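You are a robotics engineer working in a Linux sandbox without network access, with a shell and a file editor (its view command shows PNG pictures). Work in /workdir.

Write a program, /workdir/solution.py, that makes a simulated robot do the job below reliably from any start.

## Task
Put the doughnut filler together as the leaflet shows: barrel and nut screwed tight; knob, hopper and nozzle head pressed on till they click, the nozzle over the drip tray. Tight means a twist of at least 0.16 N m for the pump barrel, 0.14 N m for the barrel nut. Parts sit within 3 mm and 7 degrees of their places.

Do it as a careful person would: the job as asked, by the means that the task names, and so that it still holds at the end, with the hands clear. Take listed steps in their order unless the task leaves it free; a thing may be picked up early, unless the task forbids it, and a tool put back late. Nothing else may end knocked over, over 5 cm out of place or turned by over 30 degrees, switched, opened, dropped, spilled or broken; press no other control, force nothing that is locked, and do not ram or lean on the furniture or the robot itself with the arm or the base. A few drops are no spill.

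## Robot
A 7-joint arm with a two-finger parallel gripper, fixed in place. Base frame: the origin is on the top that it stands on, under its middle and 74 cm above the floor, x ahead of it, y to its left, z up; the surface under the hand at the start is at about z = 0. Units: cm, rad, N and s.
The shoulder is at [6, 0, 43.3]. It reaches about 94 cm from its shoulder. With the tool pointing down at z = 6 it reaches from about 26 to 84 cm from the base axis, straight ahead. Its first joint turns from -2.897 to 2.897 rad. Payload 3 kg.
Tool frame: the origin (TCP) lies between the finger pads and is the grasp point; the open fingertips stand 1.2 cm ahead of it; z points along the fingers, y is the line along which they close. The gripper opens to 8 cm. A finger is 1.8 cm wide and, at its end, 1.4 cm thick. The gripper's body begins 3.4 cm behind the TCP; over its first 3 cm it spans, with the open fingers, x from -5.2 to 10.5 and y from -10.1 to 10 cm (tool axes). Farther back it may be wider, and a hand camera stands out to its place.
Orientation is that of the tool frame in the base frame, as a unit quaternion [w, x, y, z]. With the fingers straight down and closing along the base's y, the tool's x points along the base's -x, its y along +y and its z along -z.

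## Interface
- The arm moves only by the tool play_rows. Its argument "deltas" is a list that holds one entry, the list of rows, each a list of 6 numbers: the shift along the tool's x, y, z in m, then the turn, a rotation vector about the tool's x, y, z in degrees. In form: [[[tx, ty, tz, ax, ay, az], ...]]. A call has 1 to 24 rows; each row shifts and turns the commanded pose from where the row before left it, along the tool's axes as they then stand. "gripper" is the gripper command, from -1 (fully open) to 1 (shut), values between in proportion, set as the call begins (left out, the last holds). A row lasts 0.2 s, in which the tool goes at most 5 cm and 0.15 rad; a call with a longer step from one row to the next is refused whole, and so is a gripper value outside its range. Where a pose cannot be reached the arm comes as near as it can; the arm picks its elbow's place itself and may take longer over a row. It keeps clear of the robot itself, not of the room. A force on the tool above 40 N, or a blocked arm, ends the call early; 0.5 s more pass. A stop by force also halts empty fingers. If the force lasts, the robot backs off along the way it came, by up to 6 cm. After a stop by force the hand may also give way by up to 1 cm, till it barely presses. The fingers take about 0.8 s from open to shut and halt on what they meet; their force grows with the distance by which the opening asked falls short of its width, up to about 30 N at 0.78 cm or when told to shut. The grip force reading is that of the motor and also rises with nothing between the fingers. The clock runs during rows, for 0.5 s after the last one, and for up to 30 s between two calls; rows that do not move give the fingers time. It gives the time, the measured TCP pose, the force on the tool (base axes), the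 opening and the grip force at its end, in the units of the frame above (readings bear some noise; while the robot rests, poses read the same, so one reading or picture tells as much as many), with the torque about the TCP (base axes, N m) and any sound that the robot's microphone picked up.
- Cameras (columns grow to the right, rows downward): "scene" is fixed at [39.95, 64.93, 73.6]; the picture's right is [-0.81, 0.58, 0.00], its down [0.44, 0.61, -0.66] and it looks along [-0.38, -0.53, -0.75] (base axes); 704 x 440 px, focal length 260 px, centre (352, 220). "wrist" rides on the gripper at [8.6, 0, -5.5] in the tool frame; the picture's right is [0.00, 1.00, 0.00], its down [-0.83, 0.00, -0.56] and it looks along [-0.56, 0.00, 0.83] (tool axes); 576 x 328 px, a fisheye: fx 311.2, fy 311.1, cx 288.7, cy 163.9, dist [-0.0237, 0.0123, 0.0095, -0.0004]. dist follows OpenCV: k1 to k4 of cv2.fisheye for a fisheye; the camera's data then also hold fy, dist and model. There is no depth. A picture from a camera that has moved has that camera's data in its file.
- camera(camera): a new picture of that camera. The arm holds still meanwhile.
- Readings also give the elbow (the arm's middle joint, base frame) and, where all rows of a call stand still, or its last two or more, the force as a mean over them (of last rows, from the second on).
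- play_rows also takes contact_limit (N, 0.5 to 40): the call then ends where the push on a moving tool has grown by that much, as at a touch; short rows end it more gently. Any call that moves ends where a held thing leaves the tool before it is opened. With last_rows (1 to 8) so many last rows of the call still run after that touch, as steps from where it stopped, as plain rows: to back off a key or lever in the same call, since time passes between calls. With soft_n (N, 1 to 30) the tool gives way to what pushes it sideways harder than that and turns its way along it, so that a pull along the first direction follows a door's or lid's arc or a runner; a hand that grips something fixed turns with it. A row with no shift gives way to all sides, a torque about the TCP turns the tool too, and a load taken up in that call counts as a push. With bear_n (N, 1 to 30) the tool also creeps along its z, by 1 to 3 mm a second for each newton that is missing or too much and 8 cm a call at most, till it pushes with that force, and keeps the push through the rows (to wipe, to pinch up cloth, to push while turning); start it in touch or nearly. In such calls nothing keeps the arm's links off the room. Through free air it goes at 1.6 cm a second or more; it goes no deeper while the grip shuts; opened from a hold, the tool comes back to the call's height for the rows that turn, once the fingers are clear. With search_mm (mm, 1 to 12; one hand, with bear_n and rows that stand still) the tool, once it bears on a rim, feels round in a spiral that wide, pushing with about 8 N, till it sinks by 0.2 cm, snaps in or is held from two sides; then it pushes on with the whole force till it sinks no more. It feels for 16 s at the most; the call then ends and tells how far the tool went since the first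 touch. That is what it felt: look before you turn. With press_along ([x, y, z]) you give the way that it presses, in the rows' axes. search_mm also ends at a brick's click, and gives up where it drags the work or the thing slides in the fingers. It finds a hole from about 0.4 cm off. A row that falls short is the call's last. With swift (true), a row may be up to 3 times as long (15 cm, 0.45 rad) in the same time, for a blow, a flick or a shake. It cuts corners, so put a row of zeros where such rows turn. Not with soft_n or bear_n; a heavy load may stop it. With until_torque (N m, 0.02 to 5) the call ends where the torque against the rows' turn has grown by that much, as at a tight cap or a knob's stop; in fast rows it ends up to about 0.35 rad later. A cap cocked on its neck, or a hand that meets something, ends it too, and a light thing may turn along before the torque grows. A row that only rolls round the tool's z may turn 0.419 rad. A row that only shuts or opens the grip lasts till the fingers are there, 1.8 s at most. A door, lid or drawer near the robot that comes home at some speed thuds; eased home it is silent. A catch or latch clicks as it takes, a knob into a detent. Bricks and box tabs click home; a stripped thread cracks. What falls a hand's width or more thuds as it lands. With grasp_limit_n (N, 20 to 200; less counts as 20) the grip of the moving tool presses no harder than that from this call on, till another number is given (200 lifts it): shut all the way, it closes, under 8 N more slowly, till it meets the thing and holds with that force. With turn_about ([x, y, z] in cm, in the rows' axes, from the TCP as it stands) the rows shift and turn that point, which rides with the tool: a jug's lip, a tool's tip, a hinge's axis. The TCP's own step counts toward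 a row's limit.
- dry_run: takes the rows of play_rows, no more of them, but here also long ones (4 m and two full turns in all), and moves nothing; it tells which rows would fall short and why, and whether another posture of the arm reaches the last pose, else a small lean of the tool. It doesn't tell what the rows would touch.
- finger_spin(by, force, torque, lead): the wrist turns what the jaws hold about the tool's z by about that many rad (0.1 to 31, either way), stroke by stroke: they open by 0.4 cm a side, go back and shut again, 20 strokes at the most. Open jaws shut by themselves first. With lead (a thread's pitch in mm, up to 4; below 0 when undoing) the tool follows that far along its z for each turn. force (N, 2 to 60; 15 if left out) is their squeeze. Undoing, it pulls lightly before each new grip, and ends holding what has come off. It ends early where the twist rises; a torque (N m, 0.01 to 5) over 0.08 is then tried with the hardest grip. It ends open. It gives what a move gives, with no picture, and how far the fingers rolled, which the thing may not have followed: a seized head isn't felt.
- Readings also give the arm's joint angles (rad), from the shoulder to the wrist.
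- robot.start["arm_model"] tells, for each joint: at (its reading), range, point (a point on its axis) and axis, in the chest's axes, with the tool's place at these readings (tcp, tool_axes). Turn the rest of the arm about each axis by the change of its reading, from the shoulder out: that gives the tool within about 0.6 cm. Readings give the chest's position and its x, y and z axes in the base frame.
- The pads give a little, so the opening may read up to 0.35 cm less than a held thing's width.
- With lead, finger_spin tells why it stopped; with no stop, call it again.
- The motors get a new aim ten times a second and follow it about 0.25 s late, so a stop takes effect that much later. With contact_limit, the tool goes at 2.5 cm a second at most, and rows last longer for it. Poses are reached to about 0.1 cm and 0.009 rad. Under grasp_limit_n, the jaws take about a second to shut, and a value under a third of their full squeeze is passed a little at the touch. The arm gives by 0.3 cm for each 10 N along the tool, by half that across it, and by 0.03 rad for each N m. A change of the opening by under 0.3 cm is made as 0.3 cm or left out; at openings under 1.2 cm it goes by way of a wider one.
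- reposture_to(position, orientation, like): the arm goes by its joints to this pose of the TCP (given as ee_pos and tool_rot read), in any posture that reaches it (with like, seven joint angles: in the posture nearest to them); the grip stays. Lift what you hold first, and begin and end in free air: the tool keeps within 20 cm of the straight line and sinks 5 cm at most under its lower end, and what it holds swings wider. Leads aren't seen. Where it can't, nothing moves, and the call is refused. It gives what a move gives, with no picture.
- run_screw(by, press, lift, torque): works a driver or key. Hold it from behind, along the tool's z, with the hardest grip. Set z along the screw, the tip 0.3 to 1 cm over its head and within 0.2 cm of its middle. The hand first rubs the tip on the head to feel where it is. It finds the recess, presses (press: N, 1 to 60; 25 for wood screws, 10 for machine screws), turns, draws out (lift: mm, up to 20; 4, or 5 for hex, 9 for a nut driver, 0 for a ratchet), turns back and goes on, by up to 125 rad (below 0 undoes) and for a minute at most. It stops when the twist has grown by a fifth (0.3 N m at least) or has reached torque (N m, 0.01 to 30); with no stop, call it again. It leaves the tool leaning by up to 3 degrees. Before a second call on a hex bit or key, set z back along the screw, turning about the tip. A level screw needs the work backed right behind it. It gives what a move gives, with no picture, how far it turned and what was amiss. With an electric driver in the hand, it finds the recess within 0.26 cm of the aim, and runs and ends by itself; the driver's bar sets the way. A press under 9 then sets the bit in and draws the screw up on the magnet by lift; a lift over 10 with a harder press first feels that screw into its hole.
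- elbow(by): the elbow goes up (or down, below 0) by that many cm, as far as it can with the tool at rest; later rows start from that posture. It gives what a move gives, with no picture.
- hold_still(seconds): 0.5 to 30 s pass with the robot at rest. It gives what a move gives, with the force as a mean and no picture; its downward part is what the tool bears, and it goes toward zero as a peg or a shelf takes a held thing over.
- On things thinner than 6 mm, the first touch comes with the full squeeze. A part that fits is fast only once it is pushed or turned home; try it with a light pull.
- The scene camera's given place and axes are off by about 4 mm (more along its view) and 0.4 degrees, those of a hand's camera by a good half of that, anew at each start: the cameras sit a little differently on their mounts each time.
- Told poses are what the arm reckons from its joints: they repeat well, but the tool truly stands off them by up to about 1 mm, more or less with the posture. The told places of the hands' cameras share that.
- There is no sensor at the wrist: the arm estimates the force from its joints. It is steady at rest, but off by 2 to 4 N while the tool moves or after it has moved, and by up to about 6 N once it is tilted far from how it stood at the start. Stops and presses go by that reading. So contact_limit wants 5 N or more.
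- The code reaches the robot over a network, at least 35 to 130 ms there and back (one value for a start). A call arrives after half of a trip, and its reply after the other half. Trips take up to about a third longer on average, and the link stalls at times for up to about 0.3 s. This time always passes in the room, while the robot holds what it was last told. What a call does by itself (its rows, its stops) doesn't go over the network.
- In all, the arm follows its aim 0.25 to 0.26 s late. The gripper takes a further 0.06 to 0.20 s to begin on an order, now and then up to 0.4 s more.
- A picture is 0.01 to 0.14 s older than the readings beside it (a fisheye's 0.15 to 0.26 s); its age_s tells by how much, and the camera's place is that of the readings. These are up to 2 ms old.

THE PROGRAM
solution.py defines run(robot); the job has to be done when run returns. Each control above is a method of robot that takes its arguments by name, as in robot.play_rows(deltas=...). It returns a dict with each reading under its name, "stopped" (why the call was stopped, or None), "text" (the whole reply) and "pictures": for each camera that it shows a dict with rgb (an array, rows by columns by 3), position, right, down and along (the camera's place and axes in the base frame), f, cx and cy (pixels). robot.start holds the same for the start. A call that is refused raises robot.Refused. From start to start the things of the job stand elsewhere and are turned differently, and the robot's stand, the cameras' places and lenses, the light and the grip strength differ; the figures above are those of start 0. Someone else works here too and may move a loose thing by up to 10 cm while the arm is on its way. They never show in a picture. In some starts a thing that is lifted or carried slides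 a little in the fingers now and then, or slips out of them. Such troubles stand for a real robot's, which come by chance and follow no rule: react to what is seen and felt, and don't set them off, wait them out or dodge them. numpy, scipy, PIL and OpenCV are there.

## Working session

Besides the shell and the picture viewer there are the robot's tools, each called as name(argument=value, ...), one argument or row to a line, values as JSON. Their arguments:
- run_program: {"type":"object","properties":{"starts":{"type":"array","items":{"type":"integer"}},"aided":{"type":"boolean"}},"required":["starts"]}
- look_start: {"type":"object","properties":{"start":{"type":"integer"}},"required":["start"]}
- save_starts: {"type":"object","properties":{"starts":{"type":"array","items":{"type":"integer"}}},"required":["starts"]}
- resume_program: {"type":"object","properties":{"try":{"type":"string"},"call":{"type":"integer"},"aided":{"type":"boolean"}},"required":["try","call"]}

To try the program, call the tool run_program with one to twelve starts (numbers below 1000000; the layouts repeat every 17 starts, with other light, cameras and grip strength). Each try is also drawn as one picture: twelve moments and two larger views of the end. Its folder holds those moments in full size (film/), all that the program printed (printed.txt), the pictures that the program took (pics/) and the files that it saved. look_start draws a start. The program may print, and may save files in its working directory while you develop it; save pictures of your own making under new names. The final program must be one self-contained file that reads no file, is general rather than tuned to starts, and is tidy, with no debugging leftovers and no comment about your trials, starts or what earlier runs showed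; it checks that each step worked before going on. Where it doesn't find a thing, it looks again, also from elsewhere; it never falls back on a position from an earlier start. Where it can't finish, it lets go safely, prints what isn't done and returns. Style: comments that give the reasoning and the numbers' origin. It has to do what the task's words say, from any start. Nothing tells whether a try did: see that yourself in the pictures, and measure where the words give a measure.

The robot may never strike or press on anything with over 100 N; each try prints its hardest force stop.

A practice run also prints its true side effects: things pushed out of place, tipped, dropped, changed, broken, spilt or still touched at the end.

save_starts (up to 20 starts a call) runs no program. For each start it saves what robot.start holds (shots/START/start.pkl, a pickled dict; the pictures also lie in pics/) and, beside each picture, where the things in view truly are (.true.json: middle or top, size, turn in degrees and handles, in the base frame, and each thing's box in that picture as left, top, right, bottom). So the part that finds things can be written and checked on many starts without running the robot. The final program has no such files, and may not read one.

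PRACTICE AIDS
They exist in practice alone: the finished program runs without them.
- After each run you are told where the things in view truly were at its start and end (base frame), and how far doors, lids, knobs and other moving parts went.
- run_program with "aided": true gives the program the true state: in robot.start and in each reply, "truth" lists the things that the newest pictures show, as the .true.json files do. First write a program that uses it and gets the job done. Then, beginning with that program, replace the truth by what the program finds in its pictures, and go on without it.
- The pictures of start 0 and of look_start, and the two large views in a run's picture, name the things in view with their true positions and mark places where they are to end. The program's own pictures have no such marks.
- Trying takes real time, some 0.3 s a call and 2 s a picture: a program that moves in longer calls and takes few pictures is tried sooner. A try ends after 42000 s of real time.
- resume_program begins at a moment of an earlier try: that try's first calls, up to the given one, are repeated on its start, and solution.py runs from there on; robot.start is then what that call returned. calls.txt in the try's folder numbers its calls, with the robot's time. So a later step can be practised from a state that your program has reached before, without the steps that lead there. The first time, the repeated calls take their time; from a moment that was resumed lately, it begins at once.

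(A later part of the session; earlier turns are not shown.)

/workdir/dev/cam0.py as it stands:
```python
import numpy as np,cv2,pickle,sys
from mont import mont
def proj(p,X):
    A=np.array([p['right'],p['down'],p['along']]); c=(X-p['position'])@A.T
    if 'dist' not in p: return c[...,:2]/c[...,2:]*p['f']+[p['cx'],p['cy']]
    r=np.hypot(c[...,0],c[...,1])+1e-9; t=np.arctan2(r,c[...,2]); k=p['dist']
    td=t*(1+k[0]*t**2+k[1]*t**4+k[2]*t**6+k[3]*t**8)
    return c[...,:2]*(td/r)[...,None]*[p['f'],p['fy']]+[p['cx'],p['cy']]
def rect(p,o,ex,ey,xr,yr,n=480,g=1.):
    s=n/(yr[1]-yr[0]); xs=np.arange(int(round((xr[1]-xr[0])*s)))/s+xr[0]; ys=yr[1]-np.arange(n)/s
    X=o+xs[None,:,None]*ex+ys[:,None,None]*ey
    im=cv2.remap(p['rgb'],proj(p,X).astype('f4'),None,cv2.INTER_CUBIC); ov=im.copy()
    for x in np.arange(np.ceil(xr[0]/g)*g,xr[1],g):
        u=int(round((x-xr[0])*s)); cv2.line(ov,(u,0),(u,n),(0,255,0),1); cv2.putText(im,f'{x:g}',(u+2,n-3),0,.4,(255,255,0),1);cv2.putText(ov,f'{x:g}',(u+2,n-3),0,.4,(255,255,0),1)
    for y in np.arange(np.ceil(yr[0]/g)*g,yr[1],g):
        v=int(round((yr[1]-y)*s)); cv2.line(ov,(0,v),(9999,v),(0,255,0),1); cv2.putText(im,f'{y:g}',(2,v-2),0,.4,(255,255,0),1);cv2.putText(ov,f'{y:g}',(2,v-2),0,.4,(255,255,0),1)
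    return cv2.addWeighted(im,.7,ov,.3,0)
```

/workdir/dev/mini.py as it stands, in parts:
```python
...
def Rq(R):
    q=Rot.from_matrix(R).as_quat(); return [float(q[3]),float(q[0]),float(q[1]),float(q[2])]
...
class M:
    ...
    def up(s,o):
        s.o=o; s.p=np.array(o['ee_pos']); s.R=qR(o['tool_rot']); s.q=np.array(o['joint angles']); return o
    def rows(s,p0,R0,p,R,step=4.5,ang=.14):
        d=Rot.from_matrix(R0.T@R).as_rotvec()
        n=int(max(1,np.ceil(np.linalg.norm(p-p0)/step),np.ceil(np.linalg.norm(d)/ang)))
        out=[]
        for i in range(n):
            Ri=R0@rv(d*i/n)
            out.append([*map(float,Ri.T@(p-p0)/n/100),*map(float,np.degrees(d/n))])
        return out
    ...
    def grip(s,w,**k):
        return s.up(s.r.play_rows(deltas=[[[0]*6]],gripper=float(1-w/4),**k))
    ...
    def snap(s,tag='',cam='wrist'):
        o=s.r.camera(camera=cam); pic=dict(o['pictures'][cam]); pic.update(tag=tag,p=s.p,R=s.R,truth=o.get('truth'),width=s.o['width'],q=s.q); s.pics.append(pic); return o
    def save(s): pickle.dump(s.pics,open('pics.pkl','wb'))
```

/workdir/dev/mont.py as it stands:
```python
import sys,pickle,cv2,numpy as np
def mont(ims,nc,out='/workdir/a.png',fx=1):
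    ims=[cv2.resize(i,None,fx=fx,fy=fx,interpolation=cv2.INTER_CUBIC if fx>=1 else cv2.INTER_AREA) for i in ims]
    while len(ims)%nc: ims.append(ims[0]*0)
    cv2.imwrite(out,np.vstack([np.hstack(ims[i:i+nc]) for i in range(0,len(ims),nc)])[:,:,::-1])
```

View /workdir/a.png

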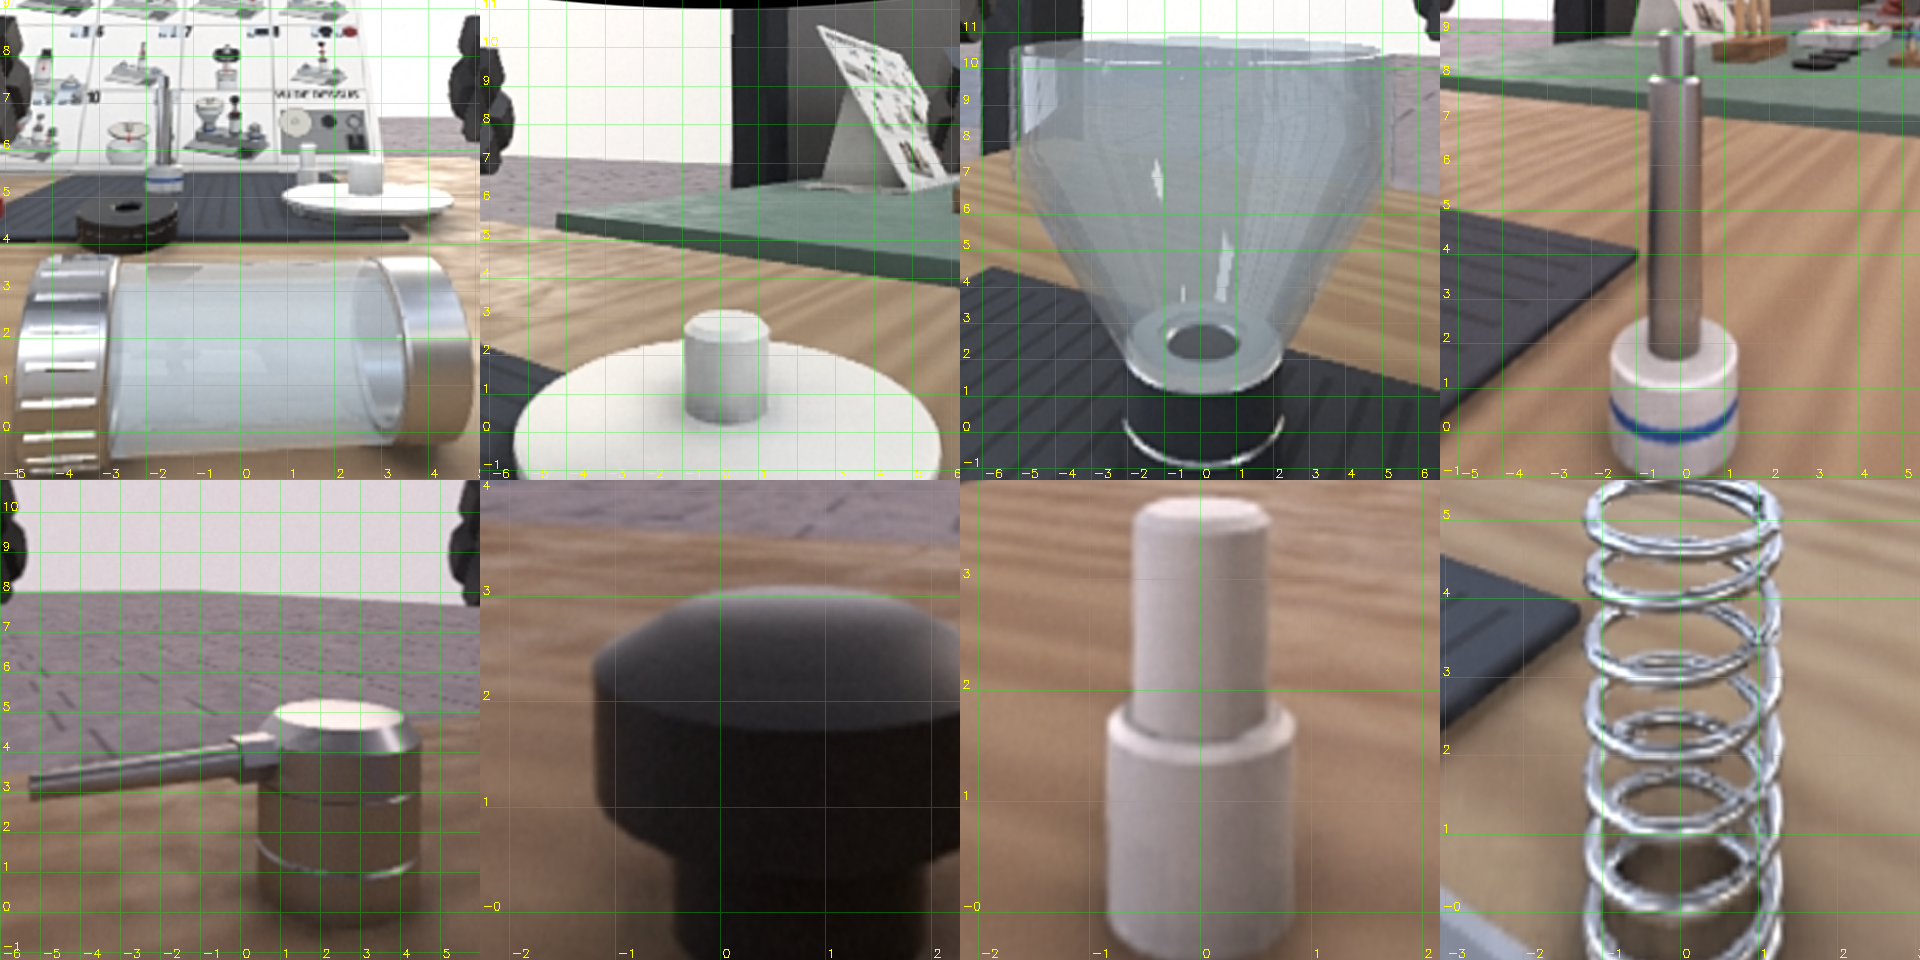

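```bash
cd /workdir; cat > dev/src/a_head.py <<'E'
"""Assembles the doughnut filler in the order of its leaflet."""
from collections import namedtuple

import cv2
import numpy as np
from scipy.spatial.transform import Rotation

EX, EY, EZ = np.eye(3)


class Trouble(Exception):
    """A step did not work; the text says what was seen or felt."""


# ---------------------------------------------------------------- geometry

def unit(v):
    v = np.asarray(v, float)
    return v / (np.linalg.norm(v, axis=-1, keepdims=True) + 1e-12)


def turn(vector):
    return Rotation.from_rotvec(vector).as_matrix()


def turn_vector(matrix):
    return Rotation.from_matrix(matrix).as_rotvec()


def angle_between(a, b):
    return float(np.arctan2(np.linalg.norm(np.cross(a, b)), np.dot(a, b)))


def swing(a, b):
    """The shortest rotation that takes direction a to direction b."""
    return turn(unit(np.cross(a, b)) * angle_between(a, b))


def wrap(angle):
    return (angle + np.pi) % (2 * np.pi) - np.pi


def heading(angle):
    return np.stack([np.cos(angle), np.sin(angle), np.zeros_like(angle)], -1)


def bearing(v):
    return np.arctan2(v[..., 1], v[..., 0])


class Pose:
    """A rigid placement: position p (cm) and axes R (columns)."""

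    def __init__(self, p=(0, 0, 0), R=np.eye(3)):
        self.p, self.R = np.array(p, float), np.array(R, float)

    def __matmul__(self, other):
        return Pose(self.p + self.R @ other.p, self.R @ other.R)

    @property
    def inverse(self):
        return Pose(-self.p @ self.R, self.R.T)

    @property
    def axis(self):
        return self.R[:, 2]

    @property
    def tilt(self):
        return angle_between(self.axis, EZ)

    def place(self, points):
        return np.asarray(points, float) @ self.R.T + self.p

    def local(self, points):
        return (points - self.p) @ self.R

    def shifted(self, shift):
        return Pose(self.p + shift, self.R)

    def turned(self, rotation, about):
        return Pose(about + rotation @ (self.p - about), rotation @ self.R)

    def toward(self, other, share):
        return Pose(self.p + share * (other.p - self.p),
                    self.R @ turn(share * turn_vector(self.R.T @ other.R)))

    def gap(self, other):
        """Distance and angle to another pose."""
        return (np.linalg.norm(other.p - self.p),
                np.linalg.norm(turn_vector(self.R.T @ other.R)))


def hand_axes(yaw, pitch=0.0):
    """Fingers down, camera looking along yaw; pitch > 0 lowers the camera's side."""
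    return turn(EZ * yaw) @ np.diag([-1.0, 1, -1]) @ turn(-EY * pitch)


E
cat > dev/src/b_kin.py <<'E'
# -------------------------------------------------------------- kinematics

class Kinematics:
    """The arm of robot.start["arm_model"], for many postures at once."""

    def __init__(self, start):
        model = start["arm_model"]
        chest = Pose(start["chest position"], np.array(start["chest axes"]).T)
        self.zero = np.array(model["at"])
        self.low, self.high = np.array(model["range"]).T
        self.points = chest.place(model["point"])
        self.axes = unit(np.array(model["axis"]) @ chest.R.T)
        self.tool = chest @ Pose(model["tcp"], turn(turn_vector(np.array(model["tool_axes"]).T)))
        self.shoulder = self.points[0]
        self.skew = [np.cross(np.eye(3), axis) for axis in self.axes]

    def forward(self, q):
        """Tool positions and axes, joint points and joint axes for postures q (n x 7)."""
        change = np.atleast_2d(q) - self.zero
        sin, versine = np.sin(change)[..., None, None], 1 - np.cos(change)[..., None, None]
        R = np.tile(np.eye(3), (len(change), 1, 1))
        p, before, points, axes = np.zeros((len(change), 3)), np.zeros(3), [], []
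        for j, K in enumerate(self.skew):
            p, before = p + R @ (self.points[j] - before), self.points[j]
            points.append(p)
            axes.append(R @ self.axes[j])
            R = R @ (np.eye(3) + sin[:, j] * K + versine[:, j] * (K @ K))
        return (p + R @ (self.tool.p - before), R @ self.tool.R,
                np.stack(points, 1), np.stack(axes, 1))

    def solve(self, poses, seeds, steps=30):
        """Damped least squares from the seeds; gives postures and which of them fit."""
        goal_p, goal_R = np.array([g.p for g in poses]), np.array([g.R for g in poses])
        q = np.array(np.broadcast_to(seeds, (len(poses), 7)), float)
        # The upper arm's roll is dear, so the elbow stays up; a radian counts as 30 cm.
        freedom, lever = np.array([1, 1, 0.4, 1, 1.5, 1.5, 2]), 30.0
        for step in range(steps + 1):
            p, R, points, axes = self.forward(q)
            miss = np.hstack([goal_p - p, lever * turn_vector(goal_R @ R.transpose(0, 2, 1))])
            size = np.linalg.norm(miss, axis=1)
            if step == steps or size.max() < 0.01:
                break
            J = np.concatenate([np.cross(axes, p[:, None] - points), lever * axes], 2) * freedom[:, None]
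            damping = (0.5 + 2 * size)[:, None, None] * np.eye(6)
            move = freedom * (J @ np.linalg.solve(J.transpose(0, 2, 1) @ J + damping, miss[..., None]))[..., 0]
            move /= np.maximum(1, np.abs(move).max(1, keepdims=True) / 0.5)
            q = np.clip(q + move, self.low + 0.02, self.high - 0.02)
        return q, size < 0.1

    def postures(self, poses):
        """The easiest posture for each pose, and its strain (inf: out of reach)."""
        p, R = np.array([g.p for g in poses]), np.array([g.R for g in poses])
        best, strain = np.zeros((len(poses), 7)), np.full(len(poses), np.inf)
        wrist = p - 20.7 * R[:, :, 2] - self.shoulder    # the wrist is 20.7 cm behind the TCP
        near = np.linalg.norm(wrist, axis=1) < 81
        for forearm_roll in (0.0, 1.3, -1.3):
            todo = np.flatnonzero(near & (strain > 1.5))
            if not len(todo):
                break
            seed = np.tile([0, 0.4, 0, 2.0, forearm_roll, 0.7, 0], (len(todo), 1))
            seed[:, 0] = bearing(wrist[todo])
            twist = self.forward(seed)[1].transpose(0, 2, 1) @ R[todo]
            roll = np.arctan2(twist[:, 1, 0] - twist[:, 0, 1], twist[:, 0, 0] + twist[:, 1, 1])
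            middle = (self.low[6] + self.high[6]) / 2
            seed[:, 6] = middle + wrap(roll - middle)
            q, fits = self.solve([poses[i] for i in todo], seed)
            cost = np.where(fits, self.strain(q), np.inf)
            better = cost < strain[todo]
            best[todo[better]], strain[todo[better]] = q[better], cost[better]
        return best, strain

    def strain(self, q):
        """About 0 for an easy posture; 1 and more near a joint's end or with the arm twisted."""
        room = np.minimum(q - self.low, self.high - q)
        room[:, 3] = np.minimum(room[:, 3], (q[:, 3] - 0.47) / 2)   # the arm is straight at 0.47
        return (3 * (np.clip(1 - room / 0.3, 0, 2) ** 2).sum(1)
                + 0.8 * q[:, 2] ** 2 + 0.25 * q[:, 4] ** 2)


E
cat dev/src/a_head.py dev/src/b_kin.py > /tmp/k.py; cat >> /tmp/k.py <<'E'
import pickle,time
k=Kinematics(pickle.load(open('shots/0/start.pkl','rb')))
print(k.forward([0.562, -0.878, -0.628, 2.932, -0.545, 1.051, -0.367])[0])
for yaw in (0,1.57,3.14):
  print('yaw',yaw)
  for pit in (-.9,-.6,-.3,0,.3,.6,.9):
    t=time.time();q,s=k.postures([Pose([x,0,3],hand_axes(yaw,pit)) for x in range(14,96,5)]);print(pit,s.round(1))
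E
python3 /tmp/k.py
cat dev/src/a_head.py dev/src/b_kin.py dev/mini.py > solution.py; cat >> solution.py <<'E'
def run(robot):
    m=M(robot); k=Kinematics(robot.start)
    def rep(P):
        q,s=k.postures([P]); t=time.time(); c=m.o['clock']; q0=m.q
        try: o=m.up(robot.reposture_to(position=P.p.tolist(),orientation=Rq(P.R),like=q[0].tolist()))
        except robot.Refused as e: print('REF',e,s); return
        print(s.round(1),'dq',np.abs(q[0]-q0).max().round(2),(m.q-q[0]).round(2),np.round(Pose(m.p,m.R).gap(P),3),round(o['clock']-c,1),round(time.time()-t,1),o['text'].split('\n')[0])
    S=robot.start['pictures']['scene']; c=S['position']+S['along']*38
    y=bearing(S['along'])
    for dy in (0,np.pi/2,np.pi,-np.pi/2):
        rep(Pose(S['position']+heading(y)*30-EZ*14,hand_axes(y+dy))); m.snap('hand','scene')
    for z in (30,20):
      for sg in (1,-1):
        R=hand_axes(y+sg*np.pi/2); R=turn(-S['right']*-0.6)@R
        rep(Pose(S['position']+S['along']*z+R[:,2]*5,R)); m.snap('hand','scene')
    R=hand_axes(y,-.6); rep(Pose(S['position']+S['along']*22+R[:,2]*5,R)); m.snap('hand','scene')
    R=hand_axes(y+np.pi,.6); rep(Pose(S['position']+S['along']*20+R[:,2]*5,R)); m.snap('hand','scene')
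    rep(Pose([45,0,25],hand_axes(0)))
    for w in (8,4,0): 
        o=m.grip(w); print(o['width'],o['clock'],o['grasp_force']); m.snap('w')
    m.save()
E
```

```text
[[ 3.50528841e+01 -1.75034946e-02  3.50436463e+01]]
yaw 0
-0.9 [0.3 0.  0.  0.  0.  0.  0.  0.  0.  0.  2.1 inf inf inf inf inf inf]
-0.6 [2.  1.1 0.1 0.  0.  0.  0.  0.  0.  0.  0.  0.1 inf inf inf inf inf]
-0.3 [1.6 1.2 0.7 0.4 0.  0.  0.  0.  0.  0.  0.  0.  0.  inf inf inf inf]
0 [inf inf 4.2 2.  0.9 0.  0.  0.  0.  0.  0.  0.  0.  0.  3.2 inf inf]
0.3 [inf inf inf inf inf inf 4.7 1.8 0.4 0.  0.  0.  0.  0.  0.  inf inf]
0.6 [2.1 inf inf inf inf inf inf inf inf inf inf 1.4 0.2 0.  0.  0.2 inf]
0.9 [1.4 1.5 inf inf inf inf inf inf inf inf inf inf inf inf 1.1 1.1 inf]
yaw 1.57
-0.9 [0.7 0.5 0.4 0.4 0.4 0.4 0.4 0.3 0.3 0.3 0.3 0.2 0.2 1.1 inf inf inf]
-0.6 [1.5 1.1 0.8 0.7 0.6 0.5 0.4 0.4 0.3 0.2 0.2 0.2 0.1 0.1 inf inf inf]
-0.3 [2.3 1.7 1.4 1.4 1.  0.7 0.5 0.3 0.2 0.1 0.1 0.1 0.  0.  inf inf inf]
0 [inf inf 4.2 2.  0.9 0.  0.  0.  0.  0.  0.  0.  0.  0.  3.2 inf inf]
0.3 [inf inf inf 2.4 1.  0.7 0.5 0.3 0.2 0.1 0.1 0.1 0.  0.  inf inf inf]
0.6 [inf 1.9 0.6 1.3 0.6 0.5 0.4 0.4 0.3 0.2 0.2 0.2 0.1 0.1 inf inf inf]
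0.9 [inf 2.  1.1 0.4 0.4 0.4 0.4 0.3 0.3 0.3 0.3 0.2 0.2 1.  inf inf inf]
yaw 3.14
-0.9 [1.4 1.5 inf inf inf inf inf inf inf inf inf inf inf inf 1.1 1.1 inf]
-0.6 [2.5 inf inf inf inf inf inf inf inf inf inf 1.4 0.2 0.  0.  0.2 inf]
-0.3 [inf inf inf inf inf inf 4.7 1.8 0.4 0.  0.  0.  0.  0.  0.  inf inf]
0 [inf inf 4.2 2.  0.9 0.  0.  0.  0.  0.  0.  0.  0.  0.  3.2 inf inf]
0.3 [1.6 1.2 0.8 0.4 0.  0.  0.  0.  0.  0.  0.  0.  0.  inf inf inf inf]
0.6 [2.  1.1 0.1 0.  0.  0.  0.  0.  0.  0.  0.  0.1 inf inf inf inf inf]
0.9 [0.3 0.  0.  0.  0.  0.  0.  0.  0.  0.  2.1 inf inf inf inf inf inf]
```

run_program(
  starts=[15],
  aided=true,
)

```text
start 15: the program ran to its end; ended at 52 s after 27 calls; force stops 0; side effects: none; picture: runs/006_start15/film.png
truly, at the start (base frame, cm): filler base middle [33.9, 7.5, 3.7], turned -43.0 degrees; valve middle [25.6, 25.3, 2.3], turned -53.0 degrees; seal ring middle [1.1, 46.6, 0.5], turned -126.0 degrees; valve middle [50.4, 18.8, 1.8], turned 3.0 degrees; seal ring middle [8.6, 37.6, 1.0], turned -41.0 degrees; hopper lid middle [67.5, -9.5, 2.2], turned -45.0 degrees; spring middle [54.5, 6.5, 1.2], turned -135.0 degrees; piston middle [42.8, 16.7, 4.5], turned -124.0 degrees; dose ring middle [46.3, -34.9, 0.6], turned -69.0 degrees; hopper middle [22.9, 44.5, 6.0], turned -81.0 degrees; nozzle head middle [45.5, 26.5, 2.3], turned 132.0 degrees; pump barrel middle [45.9, -9.5, 2.5], turned -5.0 degrees; barrel nut middle [76.3, -19.8, 0.8], turned 180.0 degrees; pump knob middle [17.0, 28.3, 2.0], turned -45.0 degrees; drying mat middle [16.6, 32.2, 0.3], turned -45.0 degrees
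truly, at the end (base frame, cm): filler base middle [33.9, 7.5, 3.7], turned -43.0 degrees; valve middle [25.6, 25.3, 2.3], turned -53.0 degrees; seal ring middle [1.1, 46.6, 0.5], turned -126.0 degrees; valve middle [50.4, 18.8, 1.8], turned 3.0 degrees; seal ring middle [8.6, 37.6, 1.0], turned -41.0 degrees; hopper lid middle [67.5, -9.5, 2.2], turned -45.0 degrees; spring middle [54.5, 6.5, 1.2], turned -135.0 degrees; piston middle [42.8, 16.7, 4.5], turned -124.0 degrees; dose ring middle [46.3, -34.9, 0.6], turned -69.0 degrees; hopper middle [22.9, 44.5, 6.0], turned -81.0 degrees; nozzle head middle [45.5, 26.5, 2.3], turned 132.0 degrees; pump barrel middle [45.9, -9.5, 2.5], turned -5.0 degrees; barrel nut middle [76.3, -19.8, 0.8], turned 180.0 degrees; pump knob middle [17.0, 28.3, 2.0], turned -45.0 degrees; drying mat middle [59.0, -10.3, 0.3], turned -45.0 degrees; leaflet middle [78.2, 7.6, 13.3], turned -42.0 degrees
[0.] dq 2.11 [ 0.04 -0.   -0.05  0.01  0.01 -0.01 -0.  ] [0.075 0.006] 3.6 1.6 clock: 3.6
[0.] dq 1.57 [-0.05 -0.    0.06  0.01 -0.02 -0.    0.01] [0.073 0.003] 3.1 1.3 clock: 6.7
[0.4] dq 4.7 [ 0.07  0.   -0.08 -0.    0.02  0.   -0.01] [0.048 0.005] 7.2 2.8 clock: 13.9
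[0.] dq 1.56 [-0.02 -0.    0.03  0.   -0.01 -0.    0.  ] [0.038 0.004] 2.9 1.2 clock: 16.8
[0.1] dq 3.62 [-0.04 -0.    0.04  0.   -0.   -0.01  0.  ] [0.051 0.003] 5.7 2.4 clock: 22.5
[0.1] dq 3.14 [ 0.1  -0.   -0.11 -0.    0.01  0.01 -0.01] [0.05  0.005] 5.0 2.0 clock: 27.5
[0.1] dq 3.15 [ 0.08 -0.   -0.08  0.    0.01  0.   -0.  ] [0.084 0.002] 5.1 2.1 clock: 32.6
[0.1] dq 3.15 [ 0.05  0.   -0.06 -0.    0.    0.01  0.  ] [0.061 0.005] 5.0 2.0 clock: 37.6
[0.1] dq 1.18 [-0.08  0.    0.09 -0.   -0.01  0.01  0.  ] [0.05  0.003] 2.5 1.0 clock: 40.1
[0.3] dq 3.1 [ 0.1   0.   -0.11 -0.    0.02 -0.01 -0.01] [0.059 0.004] 5.0 2.0 clock: 45.1
[0.] dq 1.84 [-0.  0.  0.  0.  0. -0.  0.] [0.06 0.  ] 3.3 1.4 clock: 48.4
8.0 49.2 0.0
4.02 50.4 0.1
0.0 51.6 25.1
```

```bash
cd /workdir; cat > /tmp/a.py <<'E'
import sys;sys.path.insert(0,'dev')
from cam0 import *
P=pickle.load(open(f'runs/006_start15/pics.pkl','rb'))
ims=[]
for i,ax,s in ((4,0,20),(6,0,12),(7,0,12),(0,1,20),(8,1,12),(9,1,12)):
    p=P[i]; print(i,(p['R'].T@(p['position']-p['p'])).round(1))
    ims.append(rect(p,p['p'],p['R'][:,ax],-p['R'][:,2],(-s,s),(-3,2*s-3),n=600,g=2))
mont(ims,3)
ims=[]
for s in (3,7,12,13):
    p=pickle.load(open(f'shots/{s}/start.pkl','rb'))['pictures']['scene']
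    ims.append(rect(p,np.array([0,0,10.]),np.eye(3)[0],np.eye(3)[1],(-30,30),(-30,30),n=432,g=5))
cv2.imwrite('b.png',np.vstack([np.hstack(ims),np.hstack([p['rgb'] for p in P[-3:]])])[:,:,::-1])
E
python3 /tmp/a.py
```

```text
4 [  0.1   6.8 -34.2]
6 [  0.1   4.5 -24.5]
7 [  0.   -4.5 -24.5]
0 [ 29.9  -0.1 -14.1]
8 [21.8  0.1 -8.2]
9 [-19.8  -0.1  -7.9]
```

View /workdir/a.png

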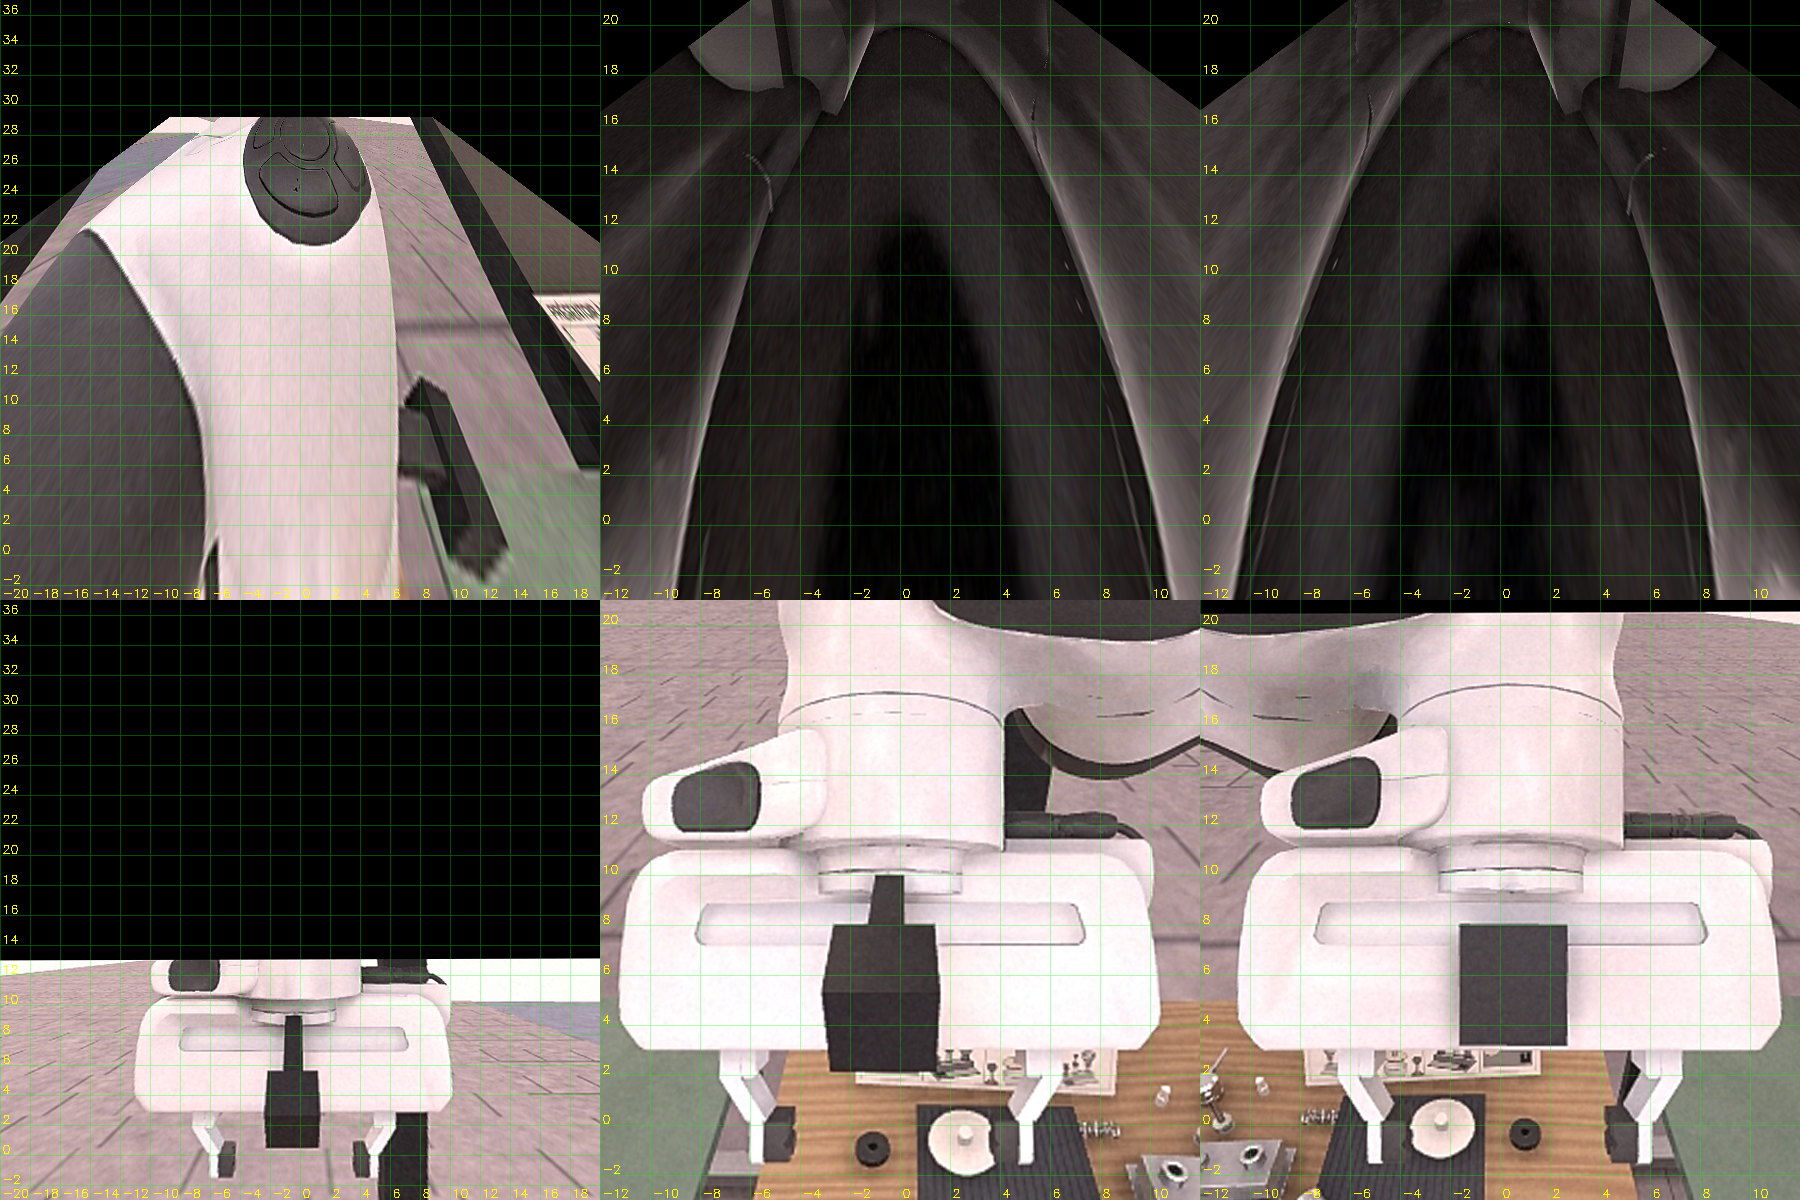

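View /workdir/b.png

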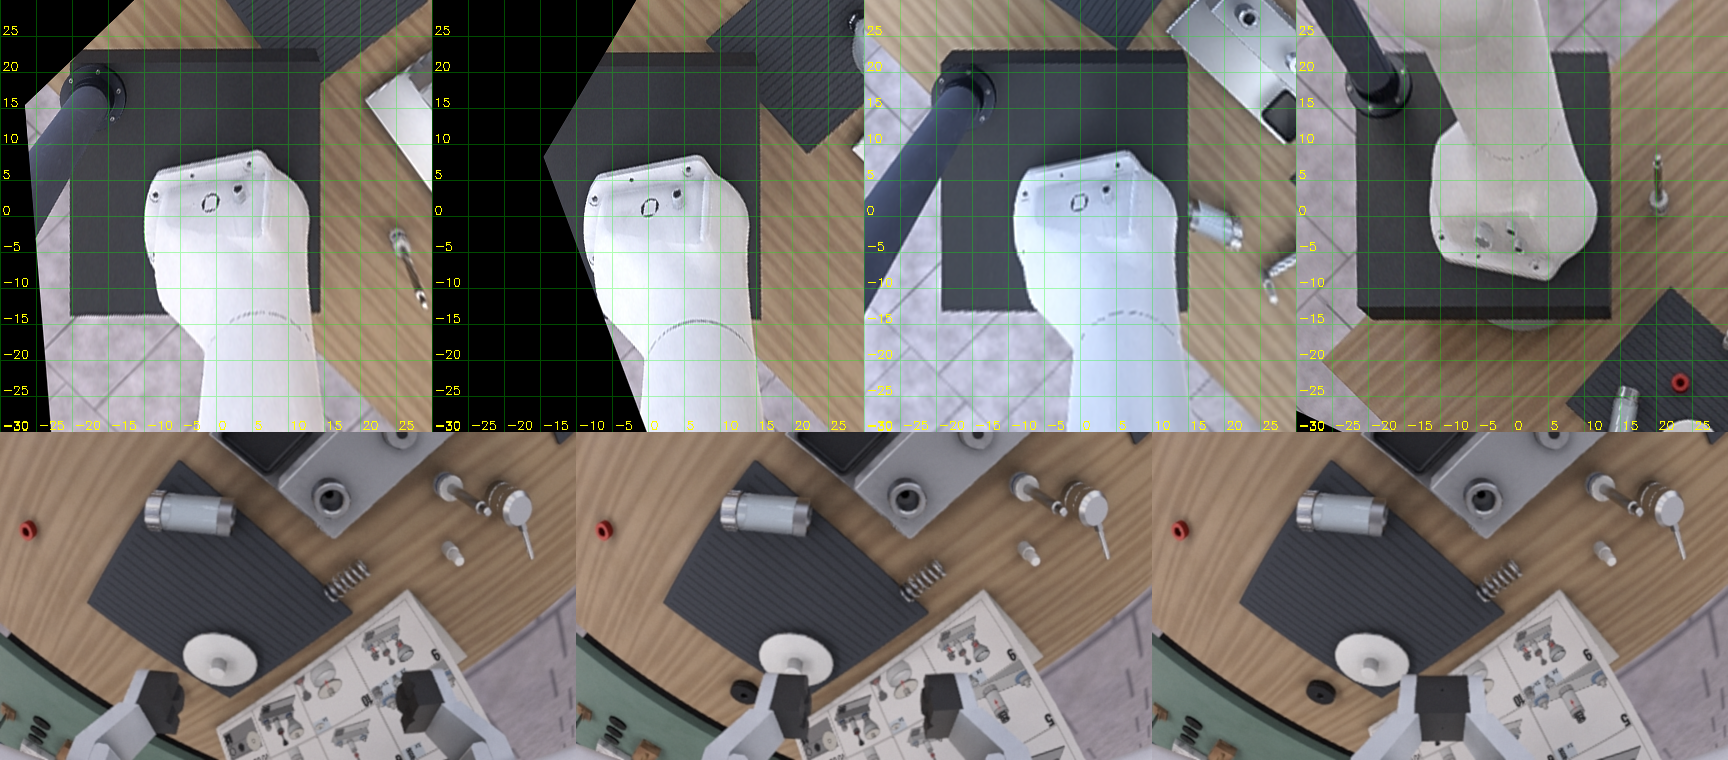

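```bash
cd /workdir; cat dev/src/a_head.py dev/src/b_kin.py dev/mini.py > solution.py; cat >> solution.py <<'E'
def run(robot):
    m=M(robot); k=Kinematics(robot.start)
    def rep(P):
        q,s=k.postures([P]); t=time.time(); c=m.o['clock']; q0=m.q
        try: o=m.up(robot.reposture_to(position=P.p.tolist(),orientation=Rq(P.R),like=q[0].tolist()))
        except robot.Refused as e: print('REF',e,s); return
    S=robot.start['pictures']['scene']; c=S['position']+S['along']*38
    y=bearing(S['along'])
    for z,dy in ((22,np.pi/2),(22,-np.pi/2),(40,-np.pi/2),(40,0),(22,0)):
        R=hand_axes(y+dy); R=turn(S['right']*-0.6)@R
        d=heading(y)*np.cos(.6)-EZ*np.sin(.6)
        rep(Pose(S['position']+d*z+R[:,2]*(3.5 if z<30 else 12),R)); m.snap('hand','scene')
    rep(Pose([45,0,35],hand_axes(0)))
    for p in ([45,-20,40],[40,20,40],[15,50,40]):
      for y in (-.6,.785,2.2):
        rep(Pose(p,hand_axes(y,.3))); m.snap('room')
    m.save()
E
```

```text
(no output)
```

run_program(
  starts=[15],
  aided=true,
)

```text
start 15: the program ran to its end; ended at 47 s after 29 calls; force stops 0; side effects: none; picture: runs/007_start15/film.png
truly, at the start (base frame, cm): filler base middle [33.9, 7.5, 3.7], turned -43.0 degrees; valve middle [25.6, 25.3, 2.3], turned -53.0 degrees; seal ring middle [1.1, 46.6, 0.5], turned -126.0 degrees; valve middle [50.4, 18.8, 1.8], turned 3.0 degrees; seal ring middle [8.6, 37.6, 1.0], turned -41.0 degrees; hopper lid middle [67.5, -9.5, 2.2], turned -45.0 degrees; spring middle [54.5, 6.5, 1.2], turned -135.0 degrees; piston middle [42.8, 16.7, 4.5], turned -124.0 degrees; dose ring middle [46.3, -34.9, 0.6], turned -69.0 degrees; hopper middle [22.9, 44.5, 6.0], turned -81.0 degrees; nozzle head middle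 [45.5, 26.5, 2.3], turned 132.0 degrees; pump barrel middle [45.9, -9.5, 2.5], turned -5.0 degrees; barrel nut middle [76.3, -19.8, 0.8], turned 180.0 degrees; pump knob middle [17.0, 28.3, 2.0], turned -45.0 degrees; drying mat middle [16.6, 32.2, 0.3], turned -45.0 degrees
truly, at the end (base frame, cm): filler base middle [33.9, 7.5, 3.7], turned -43.0 degrees; valve middle [25.6, 25.3, 2.3], turned -53.0 degrees; seal ring middle [1.1, 46.6, 0.5], turned -126.0 degrees; valve middle [50.4, 18.8, 1.8], turned 3.0 degrees; seal ring middle [8.6, 37.6, 1.0], turned -41.0 degrees; hopper lid middle [67.5, -9.5, 2.2], turned -45.0 degrees; spring middle [54.5, 6.5, 1.2], turned -135.0 degrees; piston middle [42.8, 16.7, 4.5], turned -124.0 degrees; dose ring middle [46.3, -34.9, 0.6], turned -69.0 degrees; hopper middle [22.9, 44.5, 6.0], turned -81.0 degrees; nozzle head middle [45.5, 26.5, 2.3], turned 132.0 degrees; pump barrel middle [45.9, -9.5, 2.5], turned -5.0 degrees; barrel nut middle [76.3, -19.8, 0.8], turned 180.0 degrees; pump knob middle [17.0, 28.3, 2.0], turned -45.0 degrees; drying mat middle [16.6, 32.2, 0.3], turned -45.0 degrees
REF it found no way there; nothing moved [inf]
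```

```bash
cd /workdir; cat > /tmp/a.py <<'E'
import sys;sys.path.insert(0,'dev')
from cam0 import *
P=pickle.load(open(f'runs/007_start15/pics.pkl','rb'))
ims=[]
for i,ax,s in ((0,0,12),(4,1,12),(2,0,24)):
    p=P[i]; print(i,(p['R'].T@(p['position']-p['p'])).round(1),p['q'].round(2))
    ims.append(rect(p,p['p'],p['R'][:,ax],-p['R'][:,2],(-s,s),(-3,1.6*s-3),n=500,g=1 if s<20 else 2))
a=np.hstack(ims)
ims=[]
for s in (15,32,0,1700):
    p=pickle.load(open(f'shots/{s}/start.pkl','rb'))['pictures']['scene']; print(p['position'])
    ims.append(rect(p,np.array([0,0,0.]),np.eye(3)[0],np.eye(3)[1],(-50,130),(-90,90),n=468,g=20))
b=np.hstack(ims); w=min(a.shape[1],b.shape[1])
cv2.imwrite('a.png',np.vstack([a[:,:w],b[:,:w]])[:,:,::-1])
E
python3 /tmp/a.py
```

```text
0 [-0.1 21.9 -3.6] [-0.46  0.2  -0.06  1.47 -0.56  1.64 -2.85]
4 [21.9  0.1 -3.5] [-0.42  0.2  -0.1   1.48 -0.55  1.64 -1.28]
2 [ -0.1 -40.1 -11.7] [-0.36  0.37 -0.01  1.65 -0.55  1.43  0.59]
[ 40.06 -49.94  73.61]
[ 40.04 -64.92  73.61]
[39.95 64.93 73.6 ]
[ 22.04 -64.91  57.62]
```

View /workdir/a.png

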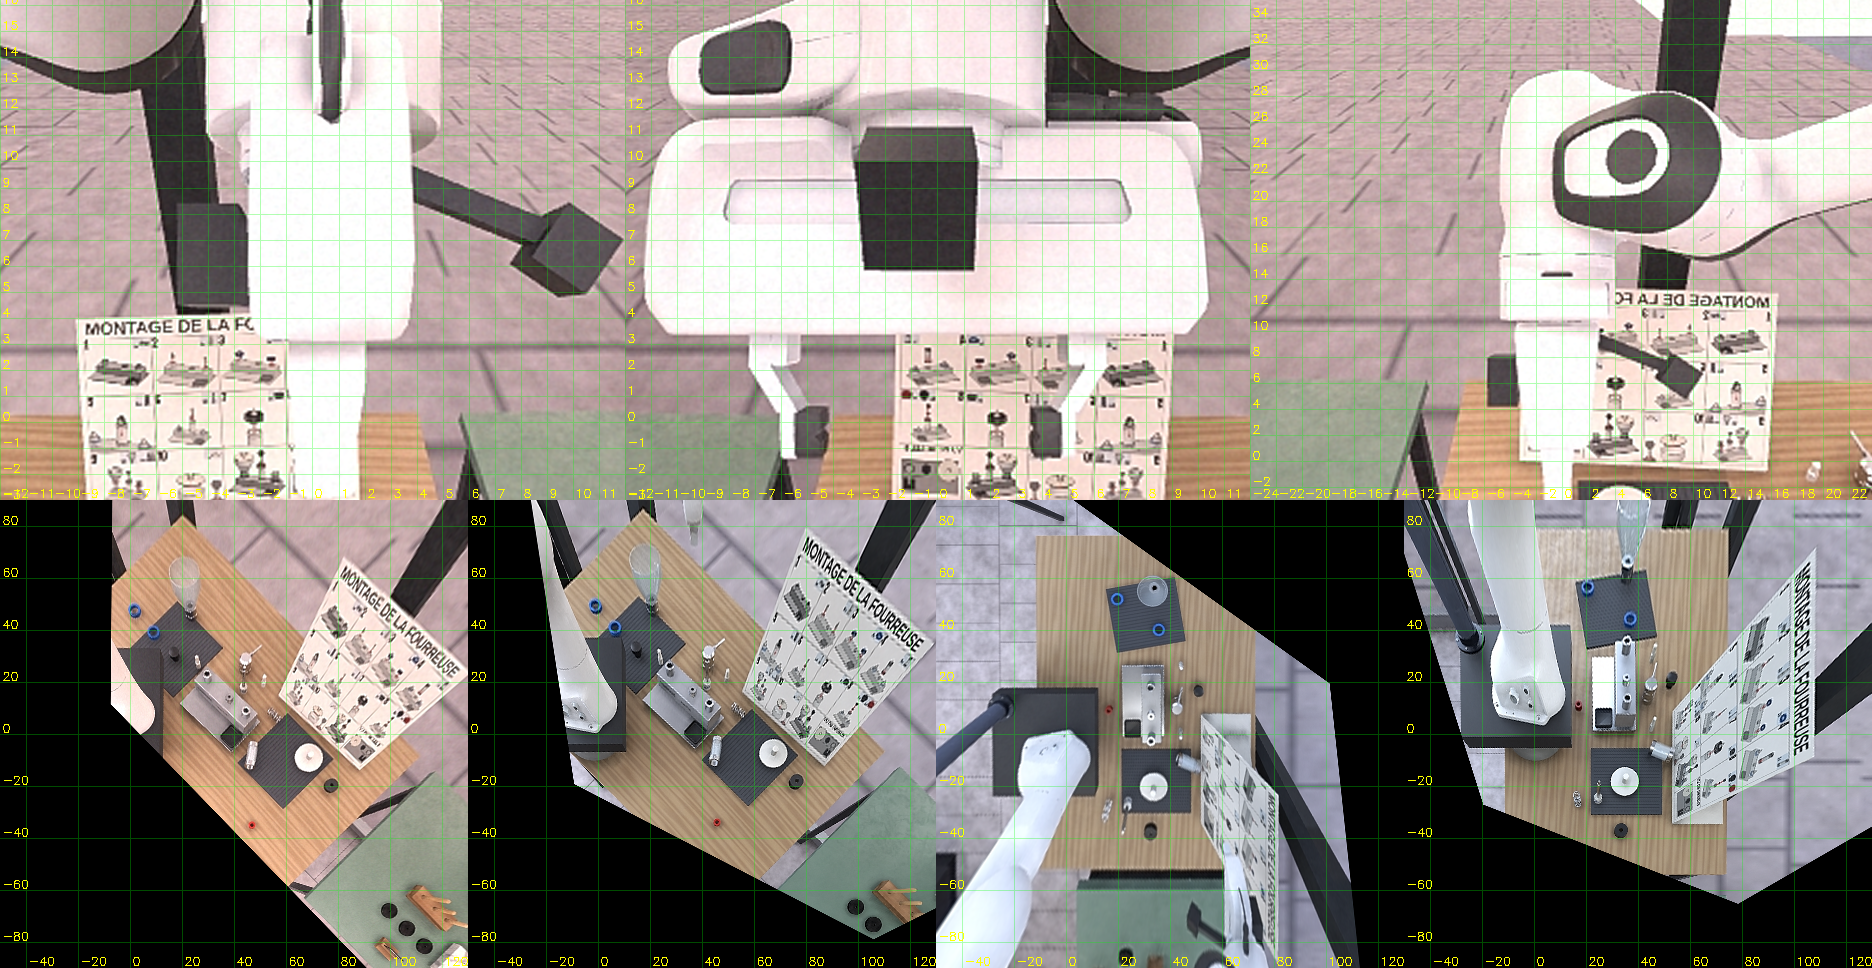

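```bash
cd /workdir; cat > dev/src/c_view.py <<'E'
# ---------------------------------------------------------------- pictures

def finger_boxes(width):
    """Both fingers at this opening, as (low, high) corners in the tool frame.

    The tip's size is the data sheet's; the crank behind it was measured in the scene camera.
    """
    one = np.array([[[-0.9, 0.0, -0.7], [0.9, 1.4, 1.2]],
                    [[-1.0, 0.8, -1.5], [1.0, 2.0, -0.7]],
                    [[-1.05, 0.8, -3.7], [1.05, 2.65, -1.5]]]) + EY * width / 2
    return np.concatenate([one, np.sort(one * [1, -1, 1], axis=1)])


# Palm, flange with its handle and plug, the box on the palm's back, camera stalk, camera.
HAND_BOXES = np.array([[[-2.0, -10.2, -10.5], [2.0, 10.2, -3.6]],
                       [[-2.6, -10.2, -15.5], [2.6, 9.5, -10.5]],
                       [[-5.2, -1.9, -7.4], [-2.0, 1.9, -3.7]],
                       [[2.0, -0.6, -10.0], [7.2, 0.6, -6.5]],
                       [[7.0, -1.4, -8.2], [11.2, 1.4, -4.6]]])
CORNERS = np.indices((2, 2, 2)).reshape(3, -1).T


def box_corners(boxes):
    return boxes[:, None, 0] + CORNERS * (boxes[:, 1] - boxes[:, 0])[:, None]


def sample(image, uv):
    """Bilinear values of a picture at pixel places of any shape; 0 outside."""
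    flat = uv.reshape(-1, 2).astype(np.float32)
    grid = np.pad(flat, ((0, -len(flat) % 1024 if len(flat) else 1024), (0, 0))).reshape(-1, 1024, 2)
    values = cv2.remap(image, grid, None, cv2.INTER_LINEAR)
    return values.reshape(-1, *image.shape[2:])[:len(flat)].reshape(uv.shape[:-1] + image.shape[2:])


class View:
    """One picture with its camera; tool and width are given for the hand's camera."""

    def __init__(self, picture, tool=None, width=8.0):
        self.rgb = np.asarray(picture["rgb"])
        axes = np.array([picture["right"], picture["down"], picture["along"]]).T
        self.camera = Pose(picture["position"], turn(turn_vector(axes)))
        self.focal = np.array([picture["f"], picture.get("fy", picture["f"])])
        self.centre = np.array([picture["cx"], picture["cy"]])
        self.fisheye = picture.get("dist")
        self.tool = tool
        self.open = np.zeros(self.rgb.shape[:2], np.float32)     # 1 where the room is seen
        self.open[2:-2, 2:-2] = 1
        if tool is not None:
            for corners in box_corners(finger_boxes(width) + [[-0.12] * 3, [0.12] * 3]):
                outline = cv2.convexHull(self.project(tool.place(corners)).round().astype(np.int32))
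                cv2.fillConvexPoly(self.open, outline, 0)

    def pixels(self, local):
        """Pixel places of points given in the camera's frame."""
        if self.fisheye is None:
            return local[..., :2] / np.maximum(local[..., 2:], 1e-3) * self.focal + self.centre
        off_axis = np.hypot(local[..., 0], local[..., 1]) + 1e-9
        theta = np.minimum(np.arctan2(off_axis, local[..., 2]), 1.5)
        bent = theta * np.polyval([*self.fisheye[::-1], 1], theta ** 2)
        return local[..., :2] * (bent / off_axis)[..., None] * self.focal + self.centre

    def project(self, points):
        return self.pixels(self.camera.local(points))


E
cat dev/src/a_head.py dev/src/b_kin.py dev/src/c_view.py dev/mini.py > solution.py; cat >> solution.py <<'E'
def run(robot):
    m=M(robot); k=Kinematics(robot.start); log=open('log.txt','w')
    def rep(P):
        q,s=k.postures([P])
        try: o=m.up(robot.reposture_to(position=P.p.tolist(),orientation=Rq(P.R),like=q[0].tolist()))
        except robot.Refused as e: print('REF',e,s); return
        if o['stopped']: print(o['stopped'])
    G=np.stack(np.meshgrid(np.arange(-45,110.),np.arange(-95,100.),[0.],indexing='ij'),-1)[:,:,0]
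    def wood(v):
        l=np.log(cv2.GaussianBlur(v.rgb.astype('f4'),(0,0),1)+4); a=l[...,0]-l[...,1]; b=l[...,1]-l[...,2]
        return sample(((a>.05)&(a<.5)&(b>.1)&(a+b>.25)&(l[...,0]>4))*v.open,v.project(G))>.5
    W=wood(View(robot.start['pictures']['scene']))
    def table():
        n,lab,st,_=cv2.connectedComponentsWithStats(cv2.morphologyEx(W.astype('u1'),cv2.MORPH_OPEN,np.ones((3,3))))
        return cv2.convexHull(G[lab==1+np.argmax(st[1:,4])][:,:2].astype('f4'))
    def inside(h,p): return cv2.pointPolygonTest(h,(float(p[0]),float(p[1])),True)
    def snap(tag):
        nonlocal W
        m.snap(tag); W|=wood(View(m.pics[-1],Pose(m.p,m.R)))
    S=k.shoulder*[1,1,0]
    m.up(robot.play_rows(deltas=[m.rows(m.p,m.R,np.array([m.p[0],m.p[1],34]),m.R)]))
    for a in np.radians(np.arange(-90,121,30)):
        rep(Pose(S+heading(a)*35+EZ*31,hand_axes(a,-.5))); snap('in')
    for a in np.radians(np.arange(130,-101,-20)):
        h=table()
        if inside(h,S+heading(a)*50)<-4: continue
        r=46
        while r<62 and inside(h,S+heading(a)*(r+2))>12: r+=2
        rep(Pose(S+heading(a)*r+EZ*32,hand_axes(a,-.25))); snap('out')
    m.snap('scene','scene')
    m.save()
    rep(Pose([40,0,32],hand_axes(0)))
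    for i in range(2):
        P=Pose([40+i*3,2*i,30-i],hand_axes(.2*i))
        for j in range(4):
            m.up(robot.play_rows(deltas=[m.rows(m.p,m.R,P.p,P.R)]))
            print((m.p-P.p).round(2),turn_vector(P.R.T@m.R).round(4),file=log)
    log.close()
E
```

```text
(no output)
```

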